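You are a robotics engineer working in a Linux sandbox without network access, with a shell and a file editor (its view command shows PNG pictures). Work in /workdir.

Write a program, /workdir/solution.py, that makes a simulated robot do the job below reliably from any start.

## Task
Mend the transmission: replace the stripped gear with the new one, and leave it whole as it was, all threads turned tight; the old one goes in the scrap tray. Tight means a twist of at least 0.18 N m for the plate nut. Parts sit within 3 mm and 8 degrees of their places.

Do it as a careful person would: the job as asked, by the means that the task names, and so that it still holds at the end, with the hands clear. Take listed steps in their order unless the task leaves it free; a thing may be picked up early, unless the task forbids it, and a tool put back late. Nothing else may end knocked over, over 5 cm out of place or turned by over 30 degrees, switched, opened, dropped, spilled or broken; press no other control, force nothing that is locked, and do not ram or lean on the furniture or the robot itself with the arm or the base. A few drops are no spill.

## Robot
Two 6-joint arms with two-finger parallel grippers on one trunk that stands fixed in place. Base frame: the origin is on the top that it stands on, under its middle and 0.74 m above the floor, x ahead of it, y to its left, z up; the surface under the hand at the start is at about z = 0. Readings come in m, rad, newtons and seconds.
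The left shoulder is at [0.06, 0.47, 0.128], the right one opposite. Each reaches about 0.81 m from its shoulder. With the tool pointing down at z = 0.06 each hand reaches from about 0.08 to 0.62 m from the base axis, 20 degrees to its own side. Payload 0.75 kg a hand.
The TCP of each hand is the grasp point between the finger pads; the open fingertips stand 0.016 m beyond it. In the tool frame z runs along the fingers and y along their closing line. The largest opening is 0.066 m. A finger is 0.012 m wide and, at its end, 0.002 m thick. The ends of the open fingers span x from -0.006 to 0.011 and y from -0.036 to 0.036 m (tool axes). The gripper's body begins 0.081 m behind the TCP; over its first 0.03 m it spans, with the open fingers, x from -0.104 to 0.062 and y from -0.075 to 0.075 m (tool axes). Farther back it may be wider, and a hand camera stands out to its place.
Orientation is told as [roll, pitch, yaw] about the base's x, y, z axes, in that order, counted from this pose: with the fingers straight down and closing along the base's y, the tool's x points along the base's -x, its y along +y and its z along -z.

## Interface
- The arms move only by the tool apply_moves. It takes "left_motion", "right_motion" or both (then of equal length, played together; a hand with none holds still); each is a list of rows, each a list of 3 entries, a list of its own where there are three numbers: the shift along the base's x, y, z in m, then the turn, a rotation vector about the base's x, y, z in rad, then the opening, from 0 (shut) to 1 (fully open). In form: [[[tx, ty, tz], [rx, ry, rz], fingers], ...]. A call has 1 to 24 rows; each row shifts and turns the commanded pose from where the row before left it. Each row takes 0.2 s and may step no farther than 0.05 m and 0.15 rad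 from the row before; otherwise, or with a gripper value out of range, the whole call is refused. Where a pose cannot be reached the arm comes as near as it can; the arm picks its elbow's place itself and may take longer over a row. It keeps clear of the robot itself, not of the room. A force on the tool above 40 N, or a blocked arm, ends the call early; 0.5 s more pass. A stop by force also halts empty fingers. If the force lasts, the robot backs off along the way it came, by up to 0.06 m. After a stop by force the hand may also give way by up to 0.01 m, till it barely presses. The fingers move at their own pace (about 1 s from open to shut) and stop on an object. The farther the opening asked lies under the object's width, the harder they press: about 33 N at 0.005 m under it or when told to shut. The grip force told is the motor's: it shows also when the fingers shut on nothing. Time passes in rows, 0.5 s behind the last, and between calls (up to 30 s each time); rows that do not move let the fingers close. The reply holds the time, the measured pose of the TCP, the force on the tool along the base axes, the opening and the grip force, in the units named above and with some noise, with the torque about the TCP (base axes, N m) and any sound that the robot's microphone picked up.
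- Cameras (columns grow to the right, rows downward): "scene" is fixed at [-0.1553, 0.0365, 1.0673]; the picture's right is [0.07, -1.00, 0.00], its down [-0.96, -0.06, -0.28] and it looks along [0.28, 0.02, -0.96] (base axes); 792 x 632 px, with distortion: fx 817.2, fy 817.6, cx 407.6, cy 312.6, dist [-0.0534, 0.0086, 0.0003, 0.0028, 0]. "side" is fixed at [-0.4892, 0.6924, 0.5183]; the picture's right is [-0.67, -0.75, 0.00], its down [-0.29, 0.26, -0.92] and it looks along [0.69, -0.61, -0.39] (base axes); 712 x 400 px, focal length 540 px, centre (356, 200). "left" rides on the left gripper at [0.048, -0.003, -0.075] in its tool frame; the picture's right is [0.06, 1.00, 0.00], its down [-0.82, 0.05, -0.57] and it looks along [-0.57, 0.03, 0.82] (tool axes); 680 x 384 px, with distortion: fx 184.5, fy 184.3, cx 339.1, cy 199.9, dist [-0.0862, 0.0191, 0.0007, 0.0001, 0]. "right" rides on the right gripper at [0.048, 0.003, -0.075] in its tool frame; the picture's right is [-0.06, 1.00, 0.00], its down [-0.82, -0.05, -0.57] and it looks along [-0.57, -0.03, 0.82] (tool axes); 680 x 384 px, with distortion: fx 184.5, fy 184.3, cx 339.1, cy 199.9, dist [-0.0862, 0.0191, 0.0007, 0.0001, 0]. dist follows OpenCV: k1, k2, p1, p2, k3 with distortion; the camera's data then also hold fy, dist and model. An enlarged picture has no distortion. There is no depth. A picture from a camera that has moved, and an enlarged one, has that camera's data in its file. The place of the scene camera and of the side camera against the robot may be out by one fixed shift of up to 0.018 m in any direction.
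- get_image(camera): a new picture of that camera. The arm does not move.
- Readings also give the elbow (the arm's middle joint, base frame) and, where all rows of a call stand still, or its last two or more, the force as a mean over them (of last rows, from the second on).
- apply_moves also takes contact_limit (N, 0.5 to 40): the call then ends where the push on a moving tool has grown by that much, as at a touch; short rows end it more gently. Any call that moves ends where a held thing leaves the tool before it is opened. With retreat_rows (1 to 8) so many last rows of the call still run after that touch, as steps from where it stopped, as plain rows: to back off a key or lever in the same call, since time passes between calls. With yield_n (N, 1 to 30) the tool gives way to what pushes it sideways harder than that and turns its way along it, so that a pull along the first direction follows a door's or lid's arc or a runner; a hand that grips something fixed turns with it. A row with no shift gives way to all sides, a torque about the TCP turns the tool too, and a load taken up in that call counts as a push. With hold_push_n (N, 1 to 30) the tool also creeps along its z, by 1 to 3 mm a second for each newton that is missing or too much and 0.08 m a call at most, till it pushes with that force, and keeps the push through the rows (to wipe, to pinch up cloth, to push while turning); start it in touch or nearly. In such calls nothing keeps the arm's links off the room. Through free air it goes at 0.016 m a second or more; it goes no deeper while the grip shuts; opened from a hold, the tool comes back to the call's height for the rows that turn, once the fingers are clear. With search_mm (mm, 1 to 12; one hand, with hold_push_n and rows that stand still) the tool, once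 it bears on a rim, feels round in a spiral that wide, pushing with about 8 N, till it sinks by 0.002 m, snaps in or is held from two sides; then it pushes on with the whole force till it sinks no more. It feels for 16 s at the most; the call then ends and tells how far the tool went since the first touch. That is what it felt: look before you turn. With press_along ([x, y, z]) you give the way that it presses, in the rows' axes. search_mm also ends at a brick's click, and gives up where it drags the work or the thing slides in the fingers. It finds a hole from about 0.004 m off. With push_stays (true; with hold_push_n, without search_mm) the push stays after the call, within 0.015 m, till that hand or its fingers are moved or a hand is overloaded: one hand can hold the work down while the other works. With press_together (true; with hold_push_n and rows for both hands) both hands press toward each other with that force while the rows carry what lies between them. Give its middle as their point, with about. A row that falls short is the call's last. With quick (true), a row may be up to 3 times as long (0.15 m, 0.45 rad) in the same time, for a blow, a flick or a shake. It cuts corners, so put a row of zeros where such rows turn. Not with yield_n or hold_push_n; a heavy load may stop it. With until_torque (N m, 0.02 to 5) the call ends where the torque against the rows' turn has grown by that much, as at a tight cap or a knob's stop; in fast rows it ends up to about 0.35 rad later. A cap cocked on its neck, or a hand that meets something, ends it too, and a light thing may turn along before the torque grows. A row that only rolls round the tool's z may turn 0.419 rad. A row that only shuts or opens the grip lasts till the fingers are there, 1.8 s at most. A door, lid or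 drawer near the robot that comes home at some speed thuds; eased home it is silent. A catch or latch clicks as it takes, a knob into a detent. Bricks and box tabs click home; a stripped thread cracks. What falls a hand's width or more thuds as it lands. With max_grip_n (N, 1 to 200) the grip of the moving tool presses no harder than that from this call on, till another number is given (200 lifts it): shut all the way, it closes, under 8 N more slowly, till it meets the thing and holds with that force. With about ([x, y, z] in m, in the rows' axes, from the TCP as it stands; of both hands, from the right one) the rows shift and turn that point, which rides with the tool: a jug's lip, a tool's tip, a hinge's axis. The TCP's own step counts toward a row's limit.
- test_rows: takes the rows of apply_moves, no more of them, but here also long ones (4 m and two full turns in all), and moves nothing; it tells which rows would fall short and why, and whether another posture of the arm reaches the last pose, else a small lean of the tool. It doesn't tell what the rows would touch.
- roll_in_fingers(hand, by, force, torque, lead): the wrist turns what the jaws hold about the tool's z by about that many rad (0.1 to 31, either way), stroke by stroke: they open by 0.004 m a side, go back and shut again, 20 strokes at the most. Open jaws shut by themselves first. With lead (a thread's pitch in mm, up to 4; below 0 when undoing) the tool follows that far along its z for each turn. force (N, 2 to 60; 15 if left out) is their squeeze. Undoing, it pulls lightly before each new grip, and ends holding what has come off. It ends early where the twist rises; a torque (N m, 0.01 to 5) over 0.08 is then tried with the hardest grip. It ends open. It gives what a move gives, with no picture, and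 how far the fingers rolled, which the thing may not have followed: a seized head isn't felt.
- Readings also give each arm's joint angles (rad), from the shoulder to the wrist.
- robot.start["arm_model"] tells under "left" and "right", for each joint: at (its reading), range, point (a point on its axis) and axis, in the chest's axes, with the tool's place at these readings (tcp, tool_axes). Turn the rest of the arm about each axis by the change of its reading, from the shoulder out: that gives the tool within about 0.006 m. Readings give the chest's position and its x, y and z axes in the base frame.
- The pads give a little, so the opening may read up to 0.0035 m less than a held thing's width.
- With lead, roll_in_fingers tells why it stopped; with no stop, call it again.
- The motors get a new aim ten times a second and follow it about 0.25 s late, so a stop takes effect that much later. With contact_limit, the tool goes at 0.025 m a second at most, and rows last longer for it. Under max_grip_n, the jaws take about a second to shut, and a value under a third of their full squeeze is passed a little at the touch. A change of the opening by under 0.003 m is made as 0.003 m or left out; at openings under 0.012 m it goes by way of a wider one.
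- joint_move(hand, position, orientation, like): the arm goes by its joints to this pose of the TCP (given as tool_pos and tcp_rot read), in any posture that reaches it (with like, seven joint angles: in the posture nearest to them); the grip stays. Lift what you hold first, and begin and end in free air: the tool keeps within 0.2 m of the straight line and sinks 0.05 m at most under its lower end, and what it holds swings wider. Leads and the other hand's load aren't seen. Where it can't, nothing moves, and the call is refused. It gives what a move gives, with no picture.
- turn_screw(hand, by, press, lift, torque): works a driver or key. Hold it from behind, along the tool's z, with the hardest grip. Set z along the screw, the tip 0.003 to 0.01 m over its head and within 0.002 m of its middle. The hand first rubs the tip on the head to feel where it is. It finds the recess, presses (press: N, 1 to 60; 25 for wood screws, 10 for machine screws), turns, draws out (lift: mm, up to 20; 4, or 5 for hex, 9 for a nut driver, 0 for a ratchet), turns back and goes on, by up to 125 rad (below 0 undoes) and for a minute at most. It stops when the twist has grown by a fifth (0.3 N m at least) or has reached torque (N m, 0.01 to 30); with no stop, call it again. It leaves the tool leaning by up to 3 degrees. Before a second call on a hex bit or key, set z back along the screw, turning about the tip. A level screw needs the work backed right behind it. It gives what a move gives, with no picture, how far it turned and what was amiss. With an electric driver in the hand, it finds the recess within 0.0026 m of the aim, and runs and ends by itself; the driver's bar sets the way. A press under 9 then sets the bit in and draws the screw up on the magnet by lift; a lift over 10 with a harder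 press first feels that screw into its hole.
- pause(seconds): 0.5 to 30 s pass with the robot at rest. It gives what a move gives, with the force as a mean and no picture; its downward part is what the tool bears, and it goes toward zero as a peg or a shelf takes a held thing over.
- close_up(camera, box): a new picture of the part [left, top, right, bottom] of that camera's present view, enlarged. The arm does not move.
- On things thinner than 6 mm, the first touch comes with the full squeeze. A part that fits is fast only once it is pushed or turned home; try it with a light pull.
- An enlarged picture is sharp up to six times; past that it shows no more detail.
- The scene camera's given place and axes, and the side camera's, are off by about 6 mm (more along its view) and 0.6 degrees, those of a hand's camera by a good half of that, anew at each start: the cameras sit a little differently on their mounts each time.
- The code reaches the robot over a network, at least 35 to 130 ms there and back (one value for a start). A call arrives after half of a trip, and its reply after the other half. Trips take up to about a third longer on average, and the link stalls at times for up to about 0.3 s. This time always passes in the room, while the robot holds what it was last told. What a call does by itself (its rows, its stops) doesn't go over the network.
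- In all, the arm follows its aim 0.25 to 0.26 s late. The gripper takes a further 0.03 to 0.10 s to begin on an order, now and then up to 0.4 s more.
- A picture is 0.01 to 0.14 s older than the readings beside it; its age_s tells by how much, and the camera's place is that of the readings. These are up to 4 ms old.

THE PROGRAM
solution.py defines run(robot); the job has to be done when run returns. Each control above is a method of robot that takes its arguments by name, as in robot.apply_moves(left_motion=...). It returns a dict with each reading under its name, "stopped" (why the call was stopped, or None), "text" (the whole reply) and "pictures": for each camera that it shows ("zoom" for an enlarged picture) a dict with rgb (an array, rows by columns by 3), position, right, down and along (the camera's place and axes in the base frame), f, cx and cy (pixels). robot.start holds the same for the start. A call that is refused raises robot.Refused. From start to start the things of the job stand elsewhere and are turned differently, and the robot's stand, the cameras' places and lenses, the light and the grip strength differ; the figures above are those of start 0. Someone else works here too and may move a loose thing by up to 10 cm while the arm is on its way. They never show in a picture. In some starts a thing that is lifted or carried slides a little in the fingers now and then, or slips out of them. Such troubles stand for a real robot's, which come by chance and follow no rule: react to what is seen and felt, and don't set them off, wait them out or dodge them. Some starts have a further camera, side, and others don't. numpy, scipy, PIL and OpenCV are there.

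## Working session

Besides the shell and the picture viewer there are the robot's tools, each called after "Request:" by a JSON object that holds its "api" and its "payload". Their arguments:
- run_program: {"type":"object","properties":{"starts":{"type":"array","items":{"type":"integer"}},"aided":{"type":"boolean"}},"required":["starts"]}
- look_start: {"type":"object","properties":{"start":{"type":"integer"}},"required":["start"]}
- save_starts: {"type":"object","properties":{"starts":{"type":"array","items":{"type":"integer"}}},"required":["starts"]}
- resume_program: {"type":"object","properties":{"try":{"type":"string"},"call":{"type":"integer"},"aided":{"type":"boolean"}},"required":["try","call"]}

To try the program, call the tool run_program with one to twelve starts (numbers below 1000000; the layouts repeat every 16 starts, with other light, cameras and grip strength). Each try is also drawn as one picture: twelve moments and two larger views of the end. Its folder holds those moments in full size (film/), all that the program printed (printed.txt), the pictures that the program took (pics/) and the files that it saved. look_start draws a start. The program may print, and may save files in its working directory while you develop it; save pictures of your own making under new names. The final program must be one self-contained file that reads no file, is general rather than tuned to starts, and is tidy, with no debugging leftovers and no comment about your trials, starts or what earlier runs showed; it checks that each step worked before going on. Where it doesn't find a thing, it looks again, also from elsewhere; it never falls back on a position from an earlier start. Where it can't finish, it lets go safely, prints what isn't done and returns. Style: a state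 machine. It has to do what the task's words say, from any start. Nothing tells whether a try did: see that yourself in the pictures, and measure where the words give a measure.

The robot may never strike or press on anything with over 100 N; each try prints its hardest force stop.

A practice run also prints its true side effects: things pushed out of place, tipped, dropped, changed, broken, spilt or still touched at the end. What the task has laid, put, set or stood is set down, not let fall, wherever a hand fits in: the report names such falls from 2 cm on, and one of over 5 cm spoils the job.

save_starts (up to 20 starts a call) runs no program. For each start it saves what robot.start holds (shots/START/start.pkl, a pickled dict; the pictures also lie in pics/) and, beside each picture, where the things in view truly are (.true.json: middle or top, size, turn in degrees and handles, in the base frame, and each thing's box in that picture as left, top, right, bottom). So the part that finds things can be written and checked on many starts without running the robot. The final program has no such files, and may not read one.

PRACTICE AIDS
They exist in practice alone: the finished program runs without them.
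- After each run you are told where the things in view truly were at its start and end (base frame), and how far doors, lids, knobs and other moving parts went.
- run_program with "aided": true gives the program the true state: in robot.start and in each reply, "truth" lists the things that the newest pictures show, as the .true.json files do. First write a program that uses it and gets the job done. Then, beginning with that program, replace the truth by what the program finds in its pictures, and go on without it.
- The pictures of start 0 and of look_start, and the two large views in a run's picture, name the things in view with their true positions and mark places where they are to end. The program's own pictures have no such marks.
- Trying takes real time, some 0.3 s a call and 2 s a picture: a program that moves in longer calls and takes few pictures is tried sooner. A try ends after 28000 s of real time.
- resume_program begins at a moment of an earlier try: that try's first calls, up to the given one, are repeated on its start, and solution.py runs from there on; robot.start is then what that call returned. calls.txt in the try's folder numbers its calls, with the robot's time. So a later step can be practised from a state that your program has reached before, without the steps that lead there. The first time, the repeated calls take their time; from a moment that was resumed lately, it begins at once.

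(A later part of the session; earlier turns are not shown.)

```bash
cd /workdir; sed -n 1,300p src/f_job.py
```

```text
# --------------------------------------------------------------------------- the job

DISMANTLING = ("left nut", "right nut", "keeper", "pulley", "plate", "spacer", "output gear", "pinion")
ASSEMBLY = ("new gear", "pinion", "output gear", "spacer", "plate", "left nut", "right nut", "pulley", "keeper")
HIGH, LOW = 0.19, 0.085  # heights of the grasp point at which a load clears the transmission, and the loose things
PITCH, THREAD = 0.001, 0.0064
TIGHT = 0.35             # N m as read: the twist that is asked for, the wrist's friction and a margin
PATIENCE = 14            # troubles before the job is given up
DITHER = [(0, 0, 0), (0, 0, 0), (1, 0, 0), (-1, 0, 0), (0, 1, 0), (0, -1, 0), (0, 0, 4), (0, 0, -4)]


class Job:
    """The state machine. Each state is a method that returns the next one."""

    def __init__(self, robot):
        self.robot = robot
        self.hands = {side: Hand(robot, side) for side in ("left", "right")}
        self.bench = Bench(self.hands.values())
        self.hand, self.part, self.troubles = self.hands["left"], None, 0
        self.stage, self.failed, self.mending = None, None, False

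    def run(self, state):
        while state:
            if state in (self.wake, self.find_rig, self.calibrate, self.take_stock, self.choose):
                self.stage = state = state if self.troubles <= PATIENCE else self.give_up
            try:
                state = state()
            except (Trouble, self.robot.Refused) as trouble:
                print(f"{state.__name__}: {trouble}")
                self.troubles, self.failed = self.troubles + 1, state
                state = self.recover if self.troubles <= PATIENCE + 4 else self.give_up

    # ----- getting about

    def level(self, xy):
        """How high the hand travels at a place. A load is carried low, except near the transmission and the robot."""
        hand, bench, part = self.hand, self.bench, self.hand.part
        if not (part and hand.grips(part) and hand.sits_well):
            return HIGH
        gap = gaps(np.array([[*xy[:2], 0]]), bench.blocked + [bench.rig.prism(bench.rig.pose)])
        return np.clip(HIGH - 2 * (gap - part.radius - part.half[1] - 0.01), LOW, HIGH)

    def aloft(self, xy, facing):
        """The pose at travelling height; where the arm would be stretched, it leans outward or is turned."""
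        hand = self.hand
        away = np.r_[xy[:2] - hand.points[0, :2], 0]
        for turn, lean in product((0, 0.2, 0.5, 1), np.arange(0, 11, 2) * DEG):
            pose = tool([*xy[:2], self.level(xy)], facing + turn * wrap(hand.facing - facing))
            pose[:3, :3] = rot(lean * np.cross(away, EZ) / np.linalg.norm(away)) @ pose[:3, :3]
            if hand.reaches(pose):
                break
        return pose

    def rise(self):
        pose = self.hand.pose
        if pose[2, 3] < self.level(pose[:2, 3]) - 0.012:
            self.hand.move(self.aloft(pose[:3, 3], heading(pose)), 0.02)
        if self.hand.adrift:
            self.hand.resync()

    def travel(self, goal):
        """Goes to the travelling height over a pose, by a way that keeps off the trunk."""
        hand = self.hand
        hub, here = tool([0.14, hand.outward * 0.25, 0], hand.facing), hand.pose[:2, 3]
        direct = np.hypot(*(goal[:2, 3] - here)) < 0.06 or np.hypot(*(hub[:2, 3] - here)) < 0.06
        for stop in [goal] if direct else [hub, goal]:
            self.rise()
            stop = stop if stop[2, 3] > HIGH else self.aloft(stop[:2, 3], heading(stop))
            hand.move(stop, 0.02 if hand.part else 0.035, level=self.level)

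    def stand_by(self):
        self.travel(tool([0.12, self.hand.outward * 0.3, 0.24], self.hand.facing))

    def use(self, side):
        if self.hand.side != side:
            self.stand_by()
            self.hand = self.hands[side]

    # ----- looking

    def look(self):
        """Corrects the arm's pose and the grasp by a picture; tells whether it shows the rig, and the load."""
        hand, bench = self.hand, self.bench
        corners = np.vstack([oblong(-0.04, 0.04, -0.105, 0.105, 0.066), oblong(-0.022, 0.022, -0.1, 0.1, 0.13)])
        view = hand.picture(apply(bench.rig.pose, corners), 12)
        sees_load = bool(hand.part) and hand.sight_held(view)
        sees_rig = hand.sight_fixed(hand.mask_load(view), rig_model(bench.fitted), bench.rig.pose) is not None
        return sees_rig, sees_load

    def foot_on_rig(self, part):
        """How high the part's foot is on its shaft or stud; None if it is not there."""
        hand, bench = self.hand, self.bench
        others = [other for other in bench.fitted if other is not part]
        view = hand.picture(apply(bench.seat(part), part.hull(0.012)))
        best = None
        for foot in np.arange(part.foot, part.clear + 0.001, 0.004):
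            def outside(eye):
                edges = part.edges(eye)
                on_rig = inv(bench.rig.pose) @ seat
                edges = moved(on_rig, edges[np.hypot(*edges[:, :2].T) > 0.009])
                return moved(inv(on_rig), unhidden_on_rig(edges, apply(on_rig, eye), others))
            seat = bench.seat(part, foot)
            seat = upright(seat[:3, 3], yaw_of(polish(view, outside, seat, 0.002, 15 * DEG * bool(part.swing))))
            fit = Fit(view, outside, inv(view.pose) @ seat, spread([0.7, 0.7, 3], [0.4, 0.4, 2.5]),
                      reaches=(9, 6, 4, 3, 2, 2))
            if fit.share > 0.6 and fit.count > 15 and (best is None or fit.merit > best.merit):
                best = fit
                if fit.share > 0.75:
                    break
        return best and (view.pose @ best.pose)[2, 3]

    def search(self, thing):
        """Looks for a thing all over this hand's side of the bench; tells whether it is there."""
        hand, bench = self.hand, self.bench
        known = [part.pose[:3, 3] for part in bench.parts.values() if part.place in ("table", "tray")]
        centres = [np.array([x, hand.outward * y, 0]) for x, y in ((0.08, 0.25), (0.15, 0.1), (0.2, 0.25), (0.22, 0))]
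        if thing.pose is not None and hand.reaches(tool(thing.pose[:3, 3] + 0.23 * EZ, hand.facing)):
            centres.insert(0, thing.pose[:3, 3])
        for centre in centres:
            self.travel(tool(centre + 0.23 * EZ, hand.facing))
            view = hand.bench_picture(centre + oblong(-0.2, 0.2, -0.13, 0.13, 0))
            bench.note_bare(view)
            turns = thing.turns(0 if thing.pose is None else yaw_of(thing.pose))
            guesses = sweep(view, thing.face, centre, 0.17, max(0.001, thing.half[0] / 20), turns, 8)
            guesses = [pose for pose in guesses if all(np.linalg.norm(pose[:3, 3] - p) > 0.015 for p in known)]
            for guess in guesses[:4]:
                if view.shows(view.pixel(guess[:3, 3])):
                    found = hand.sight_lying(thing, guess, 0.008)
                    if found is not None:
                        thing.pose = found
                        return True
        return False

    # ----- states: the survey

    def wake(self):
        for hand in self.hands.values():
            hand.resync()
            hand.move(tool([0.12, hand.outward * 0.3, 0.26], hand.facing))
            hand.calibrated = hand.calibrate_camera()
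        return self.find_rig

    def find_rig(self):
        self.use("left")
        hand, rig = self.hand, self.bench.rig
        for x, y in ((0.15, 0.1), (0.2, 0.2), (0.22, 0.0)):
            hand.move(tool([x, y, 0.25], hand.facing))
            view = hand.picture(oblong(x - 0.2, x + 0.2, y - 0.15, y + 0.1, PLATE_TOP))
            for guess in sweep(view, rig.face, np.array([x, y, 0]), 0.13, 0.002, rig.turns(0), 3):
                fit = search_fit(view, rig.edges, inv(view.pose) @ guess, spread([3, 3, 3], [4, 4, 8]), 0.72, 6)
                found = hand.sight_fixed(view, rig.edges, guess, spread([0, 0, 10], [50, 50, 0]), 0, guess=fit.pose)
                if found is not None:
                    rig.pose = upright([*found[:2, 3], 0], yaw_of(found))
                    return self.calibrate
        raise Trouble("the transmission is not to be seen")

    def calibrate(self):
        """Each arm looks at the transmission from several sides to learn its own errors."""
        rig = self.bench.rig
        for side, hand in self.hands.items():
            self.use(side)
            seen = 0
            for x, y, z, turn in ((0, 0.09, 0.23, 0), (0.025, 0.07, 0.21, 60), (0, 0.08, 0.2, -25), (0, 0.04, 0.19, 0)):
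                hand.move(tool(apply(rig.pose, [x, hand.outward * y, z]), hand.facing + hand.outward * turn * DEG))
                hand.calibrated = hand.calibrated or hand.calibrate_camera()
                seen += self.look()[0]
            if seen < 3:
                raise Trouble(f"the {side} camera does not make out the transmission")
            if side == "left":
                anchor = inv(upright([*hand.base[:2, 3], 0], yaw_of(hand.base)))
                rig.pose, hand.base = anchor @ rig.pose, anchor @ hand.base
            hand.blind = apply(rig.pose, oblong(-0.037, 0.037, -0.105, 0.105, 0.064))
        return self.take_stock

    def take_stock(self):
        """Finds the tray and the new gear, and a place for each part that has to come off."""
        bench = self.bench
        old, new = bench.parts["old gear"], bench.parts["new gear"]
        for thing, part, sides in ((bench.tray, old, ("right", "left")), (new, new, ("left", "right"))):
            for side in sides:
                self.use(side)
                if self.search(thing):
                    part.side, part.heading = side, (-90 if side == "left" else -60) * DEG
                    break
            else:
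                raise Trouble(f"the {thing.name} is not to be seen")
        new.place = "table"
        for part in sorted(bench.fitted, key=lambda part: -part.radius - part.half[1]):
            if part is not old:
                part.spot = bench.spot_on_table(self.hands[part.side], part)
        return self.choose

    # ----- states: what comes next

    def left_to_do(self):
        parts = self.bench.parts
        scrap = [parts["old gear"]] if parts["old gear"].place != "tray" else []
        if self.mending:
            return scrap + [parts[name] for name in ASSEMBLY if not parts[name].home]
        return [parts[name] for name in DISMANTLING if parts[name].place != "table"] + scrap

    def choose(self):
        self.mending = self.mending or not self.left_to_do()
        if not self.left_to_do():
            return self.inspect
        part = self.part = self.left_to_do()[0]
        self.use(part.side)
        return {"lost": self.find, "table": self.pick_up, "rig": self.grip_on_rig}[part.place]

    def deliver(self):
        if self.part.name == "old gear":
            return self.scrap
        return self.fit if self.mending and self.hand.sits_well else self.park

    def find(self):
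        """Looks for a part that is not where it should be: near where it was last, then farther off."""
        part, bench = self.part, self.bench
        self.hand.opening = FULL_OPENING
        if np.hypot(*(part.pose - bench.seat(part))[:2, 3]) < 0.04:
            self.travel(tool(bench.seat(part)[:3, 3], bench.heading(part)))
            self.look()
            if self.foot_on_rig(part):
                part.place, part.home = "rig", False
                return self.choose
        if not self.search(part):
            raise Trouble(f"the {part.name} is not to be seen")
        part.place, part.shunned = "table", ()
        return self.choose

    # ----- states: taking a part

    def shut_on(self, part, pose):
        hand = self.hand
        hand.set_fingers(0)
        if not hand.grips(part):
            part.place, part.pose = "lost", upright([*pose[:2, 3], 0], yaw_of(pose))
            raise Trouble(f"the fingers read {hand['width']:.4f} m on the {part.name}")
        hand.part, hand.grasp, part.place = part, inv(hand.pose) @ pose, "hand"
        hand.grasp[1, 3] = 0

    def grip_on_rig(self):
        hand, part, bench = self.hand, self.part, self.bench
        facing, seat = bench.heading(part), bench.seat(part)
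        hand.opening = wide_enough(part)
        self.travel(tool(seat[:3, 3], facing))
        self.look()
        if not part.home:
            seat = bench.seat(part, self.foot_on_rig(part))
        hand.move(grip_pose(part, seat, facing, 0.014), 0.01)
        self.look()
        hand.move(grip_pose(part, seat, facing, 0.005), 0.004)
        hand.settle(grip_pose(part, seat, facing))
        self.shut_on(part, seat)
        part.home = False
        if part.swing:
            return self.tighten if self.mending and not part.jammed else self.unscrew
        return self.lift_off

    def next_stroke(self, facing, foot):
        """Lets go of the nut, turns the hand back and takes it again."""
        hand, part = self.hand, self.part
        seat = self.bench.seat(part, foot)
        grip = grip_pose(part, seat, yaw_of(self.bench.rig.pose) + facing)
        self.let_go("rig")
        hand.move(grip)
        hand.settle(grip, 0.001, 0.002, 2 * DEG)
        self.shut_on(part, seat)

    def unscrew(self):
        hand, part = self.hand, self.part
        for _ in range(16):
            stroke = (part.swing[1] + yaw_of(self.bench.rig.pose) - heading(hand.pose)) % (2 * np.pi)
            foot = hand.load[2, 3] + PITCH * stroke / (2 * np.pi)
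            if not hand.twist(stroke, -4):
                raise Trouble(f"the {part.name} does not turn")
            if foot > part.foot + 0.7 * THREAD and hand.lifts():
                return self.lift_off
            self.next_stroke(part.swing[0], min(foot, part.foot + THREAD))
        raise Trouble(f"the {part.name} does not come off")

    def lift_off(self):
        """Draws the part straight up until it is clear of its shaft or stud."""
        hand, part = self.hand, self.part
        start, pull = hand.pose, 0
        top = start[2, 3] + part.clear + 0.007 - hand.load[2, 3]
        while hand.pose[2, 3] < top - 0.003:
            before = hand.pose[2, 3]
            hand.move(shifted(start, (min(before + 0.011, top + 0.002) - start[2, 3]) * EZ), 0.004, False, -pull)
            pull = pull + 4 if hand.pose[2, 3] < before + 0.002 else 0
            if pull > 20:
                raise Trouble(f"the {part.name} is stuck")
        return self.check_grasp

    def pick_up(self):
        hand, part = self.hand, self.part
        hand.opening = wide_enough(part)
        facing = self.bench.grip_heading(hand, part)
        part.shunned += (facing,)
```

```bash
cd /workdir; sed -n 300,545p src/f_job.py
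```

```text
        part.shunned += (facing,)
        self.travel(grip_pose(part, part.pose, facing))
        for lean in np.radians([0, 5, 12, 20]):
            if hand.allowed(grip_pose(part, part.pose, facing, -0.005, lean)):
                break

        def goal(above=0.0):
            return grip_pose(part, part.pose, facing, above + 0.005 * lean, lean)
        for above, half in ((0.055, 0.025), (0.02, 0.008)):
            hand.move(goal(above), 0.02)
            was, found = part.pose, hand.sight_lying(part, part.pose, half)
            if found is None:
                part.place = "lost"
                raise Trouble(f"the {part.name} is not where it lay")
            part.pose = found
            if np.linalg.norm((found - was)[:3, 3]) > 0.012:
                part.shunned = ()
                return self.pick_up
            if part.name == "plate":
                facing = self.bench.grip_heading(hand, part)
        hand.move(goal(0.006), 0.004)
        hand.settle(goal(), 0.001, 0.0012, tries=4)
        if hand.miss(goal())[1] > 0.004:
            raise Trouble(f"something is in the way of the hand at the {part.name}")
        self.shut_on(part, part.pose)
        part.shunned = ()
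        hand.move(shifted(hand.pose, 0.025 * EZ), 0.007, free=False)
        return self.check_grasp

    def check_grasp(self):
        if not self.hand.grips(self.part):
            raise Trouble(f"the {self.part.name} slipped out")
        self.hand.sight_held()
        return self.deliver()

    # ----- states: laying a part down

    def let_go(self, place):
        hand, part = self.hand, self.part
        if place == "lost":
            part.pose = upright([*hand.load[:2, 3], 0], yaw_of(hand.load))
        hand.set_fingers(hand["width"] + 0.013)
        hand.part, part.place = None, place

    def set_down(self, pose, facing, place):
        hand, part = self.hand, self.part

        def goal(above):
            return hand.aim(shifted(pose, above * EZ), facing)
        if hand.allowed(goal(-0.008)):
            hand.move(goal(0.035), 0.025)
            hand.sight_held()
            hand.move(goal(0.011), 0.008)
            hand.settle(goal(0.007), 0.002, 0.002, 1.5 * DEG, 2)
            for above in (0.001, -0.002, -0.005):
                if hand.pushed < TOUCH:
                    hand.move(goal(above), 0.002, free=False)
        if abs(hand.load[2, 3] - pose[2, 3]) > 0.007:
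            self.bench.blocked.append(part.prism(pose))
            part.spot = None
            raise Trouble(f"the place for the {part.name} is not free")
        part.pose = upright([*hand.load[:2, 3], pose[2, 3]], yaw_of(hand.load))
        self.let_go(place)
        hand.move(shifted(hand.pose, 0.05 * EZ), 0.012)
        found = hand.sight_lying(part, part.pose, 0.012)
        if found is None:
            part.place = "lost"
            raise Trouble(f"the {part.name} does not lie where it was put")
        part.pose = found

    def park(self):
        hand, part = self.hand, self.part
        part.spot = part.spot or self.bench.spot_on_table(hand, part)
        self.travel(hand.aim(*part.spot))
        self.set_down(*part.spot, "table")
        return self.choose

    def shed(self):
        """Lays down a part that hangs askew in the fingers."""
        hand, part = self.hand, self.part
        part.spot = part.spot or self.bench.spot_on_table(hand, part)
        self.travel(hand.aim(*part.spot))
        hand.move(shifted(hand.aim(*part.spot), 0.05 * EZ), 0.02)
        hand.lower_until_touch()
        self.let_go("lost")
        return self.choose

    def scrap(self):
        hand, part, bench = self.hand, self.part, self.bench
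        pose, facing = bench.spot_in_tray(hand, part)
        self.travel(hand.aim(pose, facing))
        hand.move(hand.aim(shifted(pose, 0.07 * EZ), facing), 0.025)
        was, found = bench.tray.pose, hand.sight_lying(bench.tray, bench.tray.pose, 0.02)
        if found is not None:
            bench.tray.pose = found
        elif not self.search(bench.tray):
            raise Trouble("the scrap tray is not to be seen")
        if found is None or np.linalg.norm(between(was, found) * [0, 0, 0.06, 1, 1, 1]) > 0.015:
            return self.scrap
        self.set_down(found @ inv(was) @ pose, facing, "tray")
        return self.choose

    # ----- states: putting a part on

    def slide_down(self, goal, bottom):
        """Lowers the held part along its shaft, jiggling it where it catches; tells whether it gets down."""
        hand = self.hand
        for _ in range(14):
            step = max(hand.load[2, 3] - 0.009, bottom - 0.004)
            hand.move(goal(step), 0.003, free=False)
            foot = hand.load[2, 3]
            if foot < bottom + 0.0015 and (hand.pushed > TOUCH or step < bottom - 0.003):
                return True
            if hand.pushed > TOUCH and foot > step + 0.0035:
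                hand.jiggle()
                if hand.load[2, 3] > foot - 0.002:
                    return hand.load[2, 3] < bottom + 0.002
        return False

    def fit(self):
        hand, part, bench = self.hand, self.part, self.bench
        facing, bottom = bench.heading(part), part.foot + THREAD * bool(part.swing)
        offset = np.zeros(6)

        def goal(foot):
            return hand.aim(nudge(bench.seat(part, foot), offset), facing, part.keyed)
        part.jammed = False
        self.travel(goal(part.foot))
        if not self.look()[0]:
            # The part hides the transmission, so the arm takes its bearings from beside it.
            hand.move(self.aloft(hand.pose[:3, 3] - 0.045 * bench.rig.pose[:3, 0], heading(hand.pose)))
            self.look()
            self.travel(goal(part.foot))
        hand.move(goal(part.clear + 0.011), 0.01)
        for x, y, turn in DITHER:
            if not (self.look()[1] and hand.sits_well):
                raise Trouble(f"the {part.name} sits badly in the fingers")
            offset = np.array([0, 0, turn * DEG * 0.007 / max(part.half[1] / 3, 0.007), x * MM, y * MM, 0])
            if part.entry < hand.load[2, 3] - 0.012:
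                hand.settle(goal(part.clear + 0.005), 0.0015, 0.003, 1.5 * DEG, 3)
                hand.move(goal(part.entry + 0.007), 0.003)
                self.look()
            hand.settle(goal(part.entry + 0.0035), 0.0005, 0.0015, 0.5 * DEG)
            if self.slide_down(goal, bottom):
                return self.tighten if part.swing else self.press_home
            if part.swing and not hand.lifts():
                return self.tighten
            hand.move(goal(max(hand.load[2, 3], part.entry) + 0.008), 0.004, free=False)
        raise Trouble(f"the {part.name} does not go on")

    def press_home(self):
        """Lets the part go on its seat; the keeper is first pushed until it snaps in, and tried with a pull."""
        if self.part.name == "keeper":
            self.hand.press(30)
            if self.hand.lifts():
                raise Trouble("the keeper does not hold")
        self.let_go("rig")
        return self.check_seat

    def tighten(self):
        """Runs the nut down stroke by stroke until it bears, then turns it slowly up to its torque."""
        hand, part = self.hand, self.part
        for _ in range(16):
            foot, wrist = hand.load[2, 3], hand.q[5]
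            stroke = (heading(hand.pose) - yaw_of(self.bench.rig.pose) - part.swing[0]) % (2 * np.pi)
            bears = not hand.twist(-stroke, 6, 0.3, until_torque=0.1)
            self.next_stroke(part.swing[1], max(foot - PITCH * abs(hand.q[5] - wrist) / (2 * np.pi), part.foot))
            if bears and hand.torque_up(TIGHT):
                self.let_go("rig")
                return self.check_seat
        part.jammed = True
        raise Trouble(f"the {part.name} does not get tight")

    def check_seat(self):
        hand, part = self.hand, self.part
        hand.move(shifted(hand.pose, (part.height + 0.012) * EZ), 0.01)
        self.look()
        foot = self.foot_on_rig(part)
        if not foot:
            part.place, part.pose = "lost", upright([*self.bench.seat(part)[:2, 3], 0])
            raise Trouble(f"the {part.name} is not on its seat")
        part.jammed = foot > part.foot + 0.002
        if part.jammed:
            raise Trouble(f"the {part.name} stands {1000 * (foot - part.foot):.1f} mm proud")
        part.home = True
        return self.choose

    # ----- states: the end

    def inspect(self):
        """Makes sure that the stripped gear still lies in the tray, and takes the hands away."""
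        tray, old = self.bench.tray, self.bench.parts["old gear"]
        self.use(old.side)
        hand = self.hand
        self.travel(tool(old.pose[:3, 3], old.heading))
        found = hand.sight_lying(tray, tray.pose, 0.02)
        if found is None and self.search(tray):
            found = tray.pose
            self.travel(tool(found[:3, 3], old.heading))
        if found is None or hand.sight_lying(old, shifted(found, TRAY_FLOOR * EZ), 0.04) is None:
            old.place = "lost"
            raise Trouble("the stripped gear is not in the scrap tray")
        self.stand_by()
        print("The transmission is mended and the stripped gear lies in the scrap tray.")

    def recover(self):
        """Gets the hand free after a trouble, and lays down what it still holds."""
        hand, part = self.hand, self.hand.part
        if part:
            if not hand.grips(part):
                hand.set_fingers(0)
            off = (hand.load - self.bench.seat(part))[:3, 3]
            on_shaft = np.hypot(*off[:2]) < 0.006 and hand.load[2, 3] < part.clear + 0.002
            if not hand.holds or (on_shaft and not hand.grips(part)):
                self.let_go("lost")
            elif on_shaft and (off[2] < 0.008 or self.failed in (self.lift_off, self.recover)):
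                self.let_go("rig")
        elif hand.holds:
            hand.set_fingers(hand["width"] + 0.01)
        self.rise()
        hand.doubt()
        if not hand.part:
            return self.stage
        return self.shed if not hand.grips(part) else self.scrap if part.name == "old gear" else self.park

    def give_up(self):
        for part in self.left_to_do():
            print(f"Not done: the {part.name} is not {'back on' if self.mending else 'off and put aside'}.")
        if not self.mending:
            print("Not done: the new gear is not in, and the transmission is not put together again.")
        try:
            if self.hand.part:
                self.hand.lower_until_touch()
                self.let_go("lost")
            self.stand_by()
        except (Trouble, self.robot.Refused) as trouble:
            print(f"The hand is not clear: {trouble}")


def run(robot):
    job = Job(robot)
    job.run(job.wake)
```

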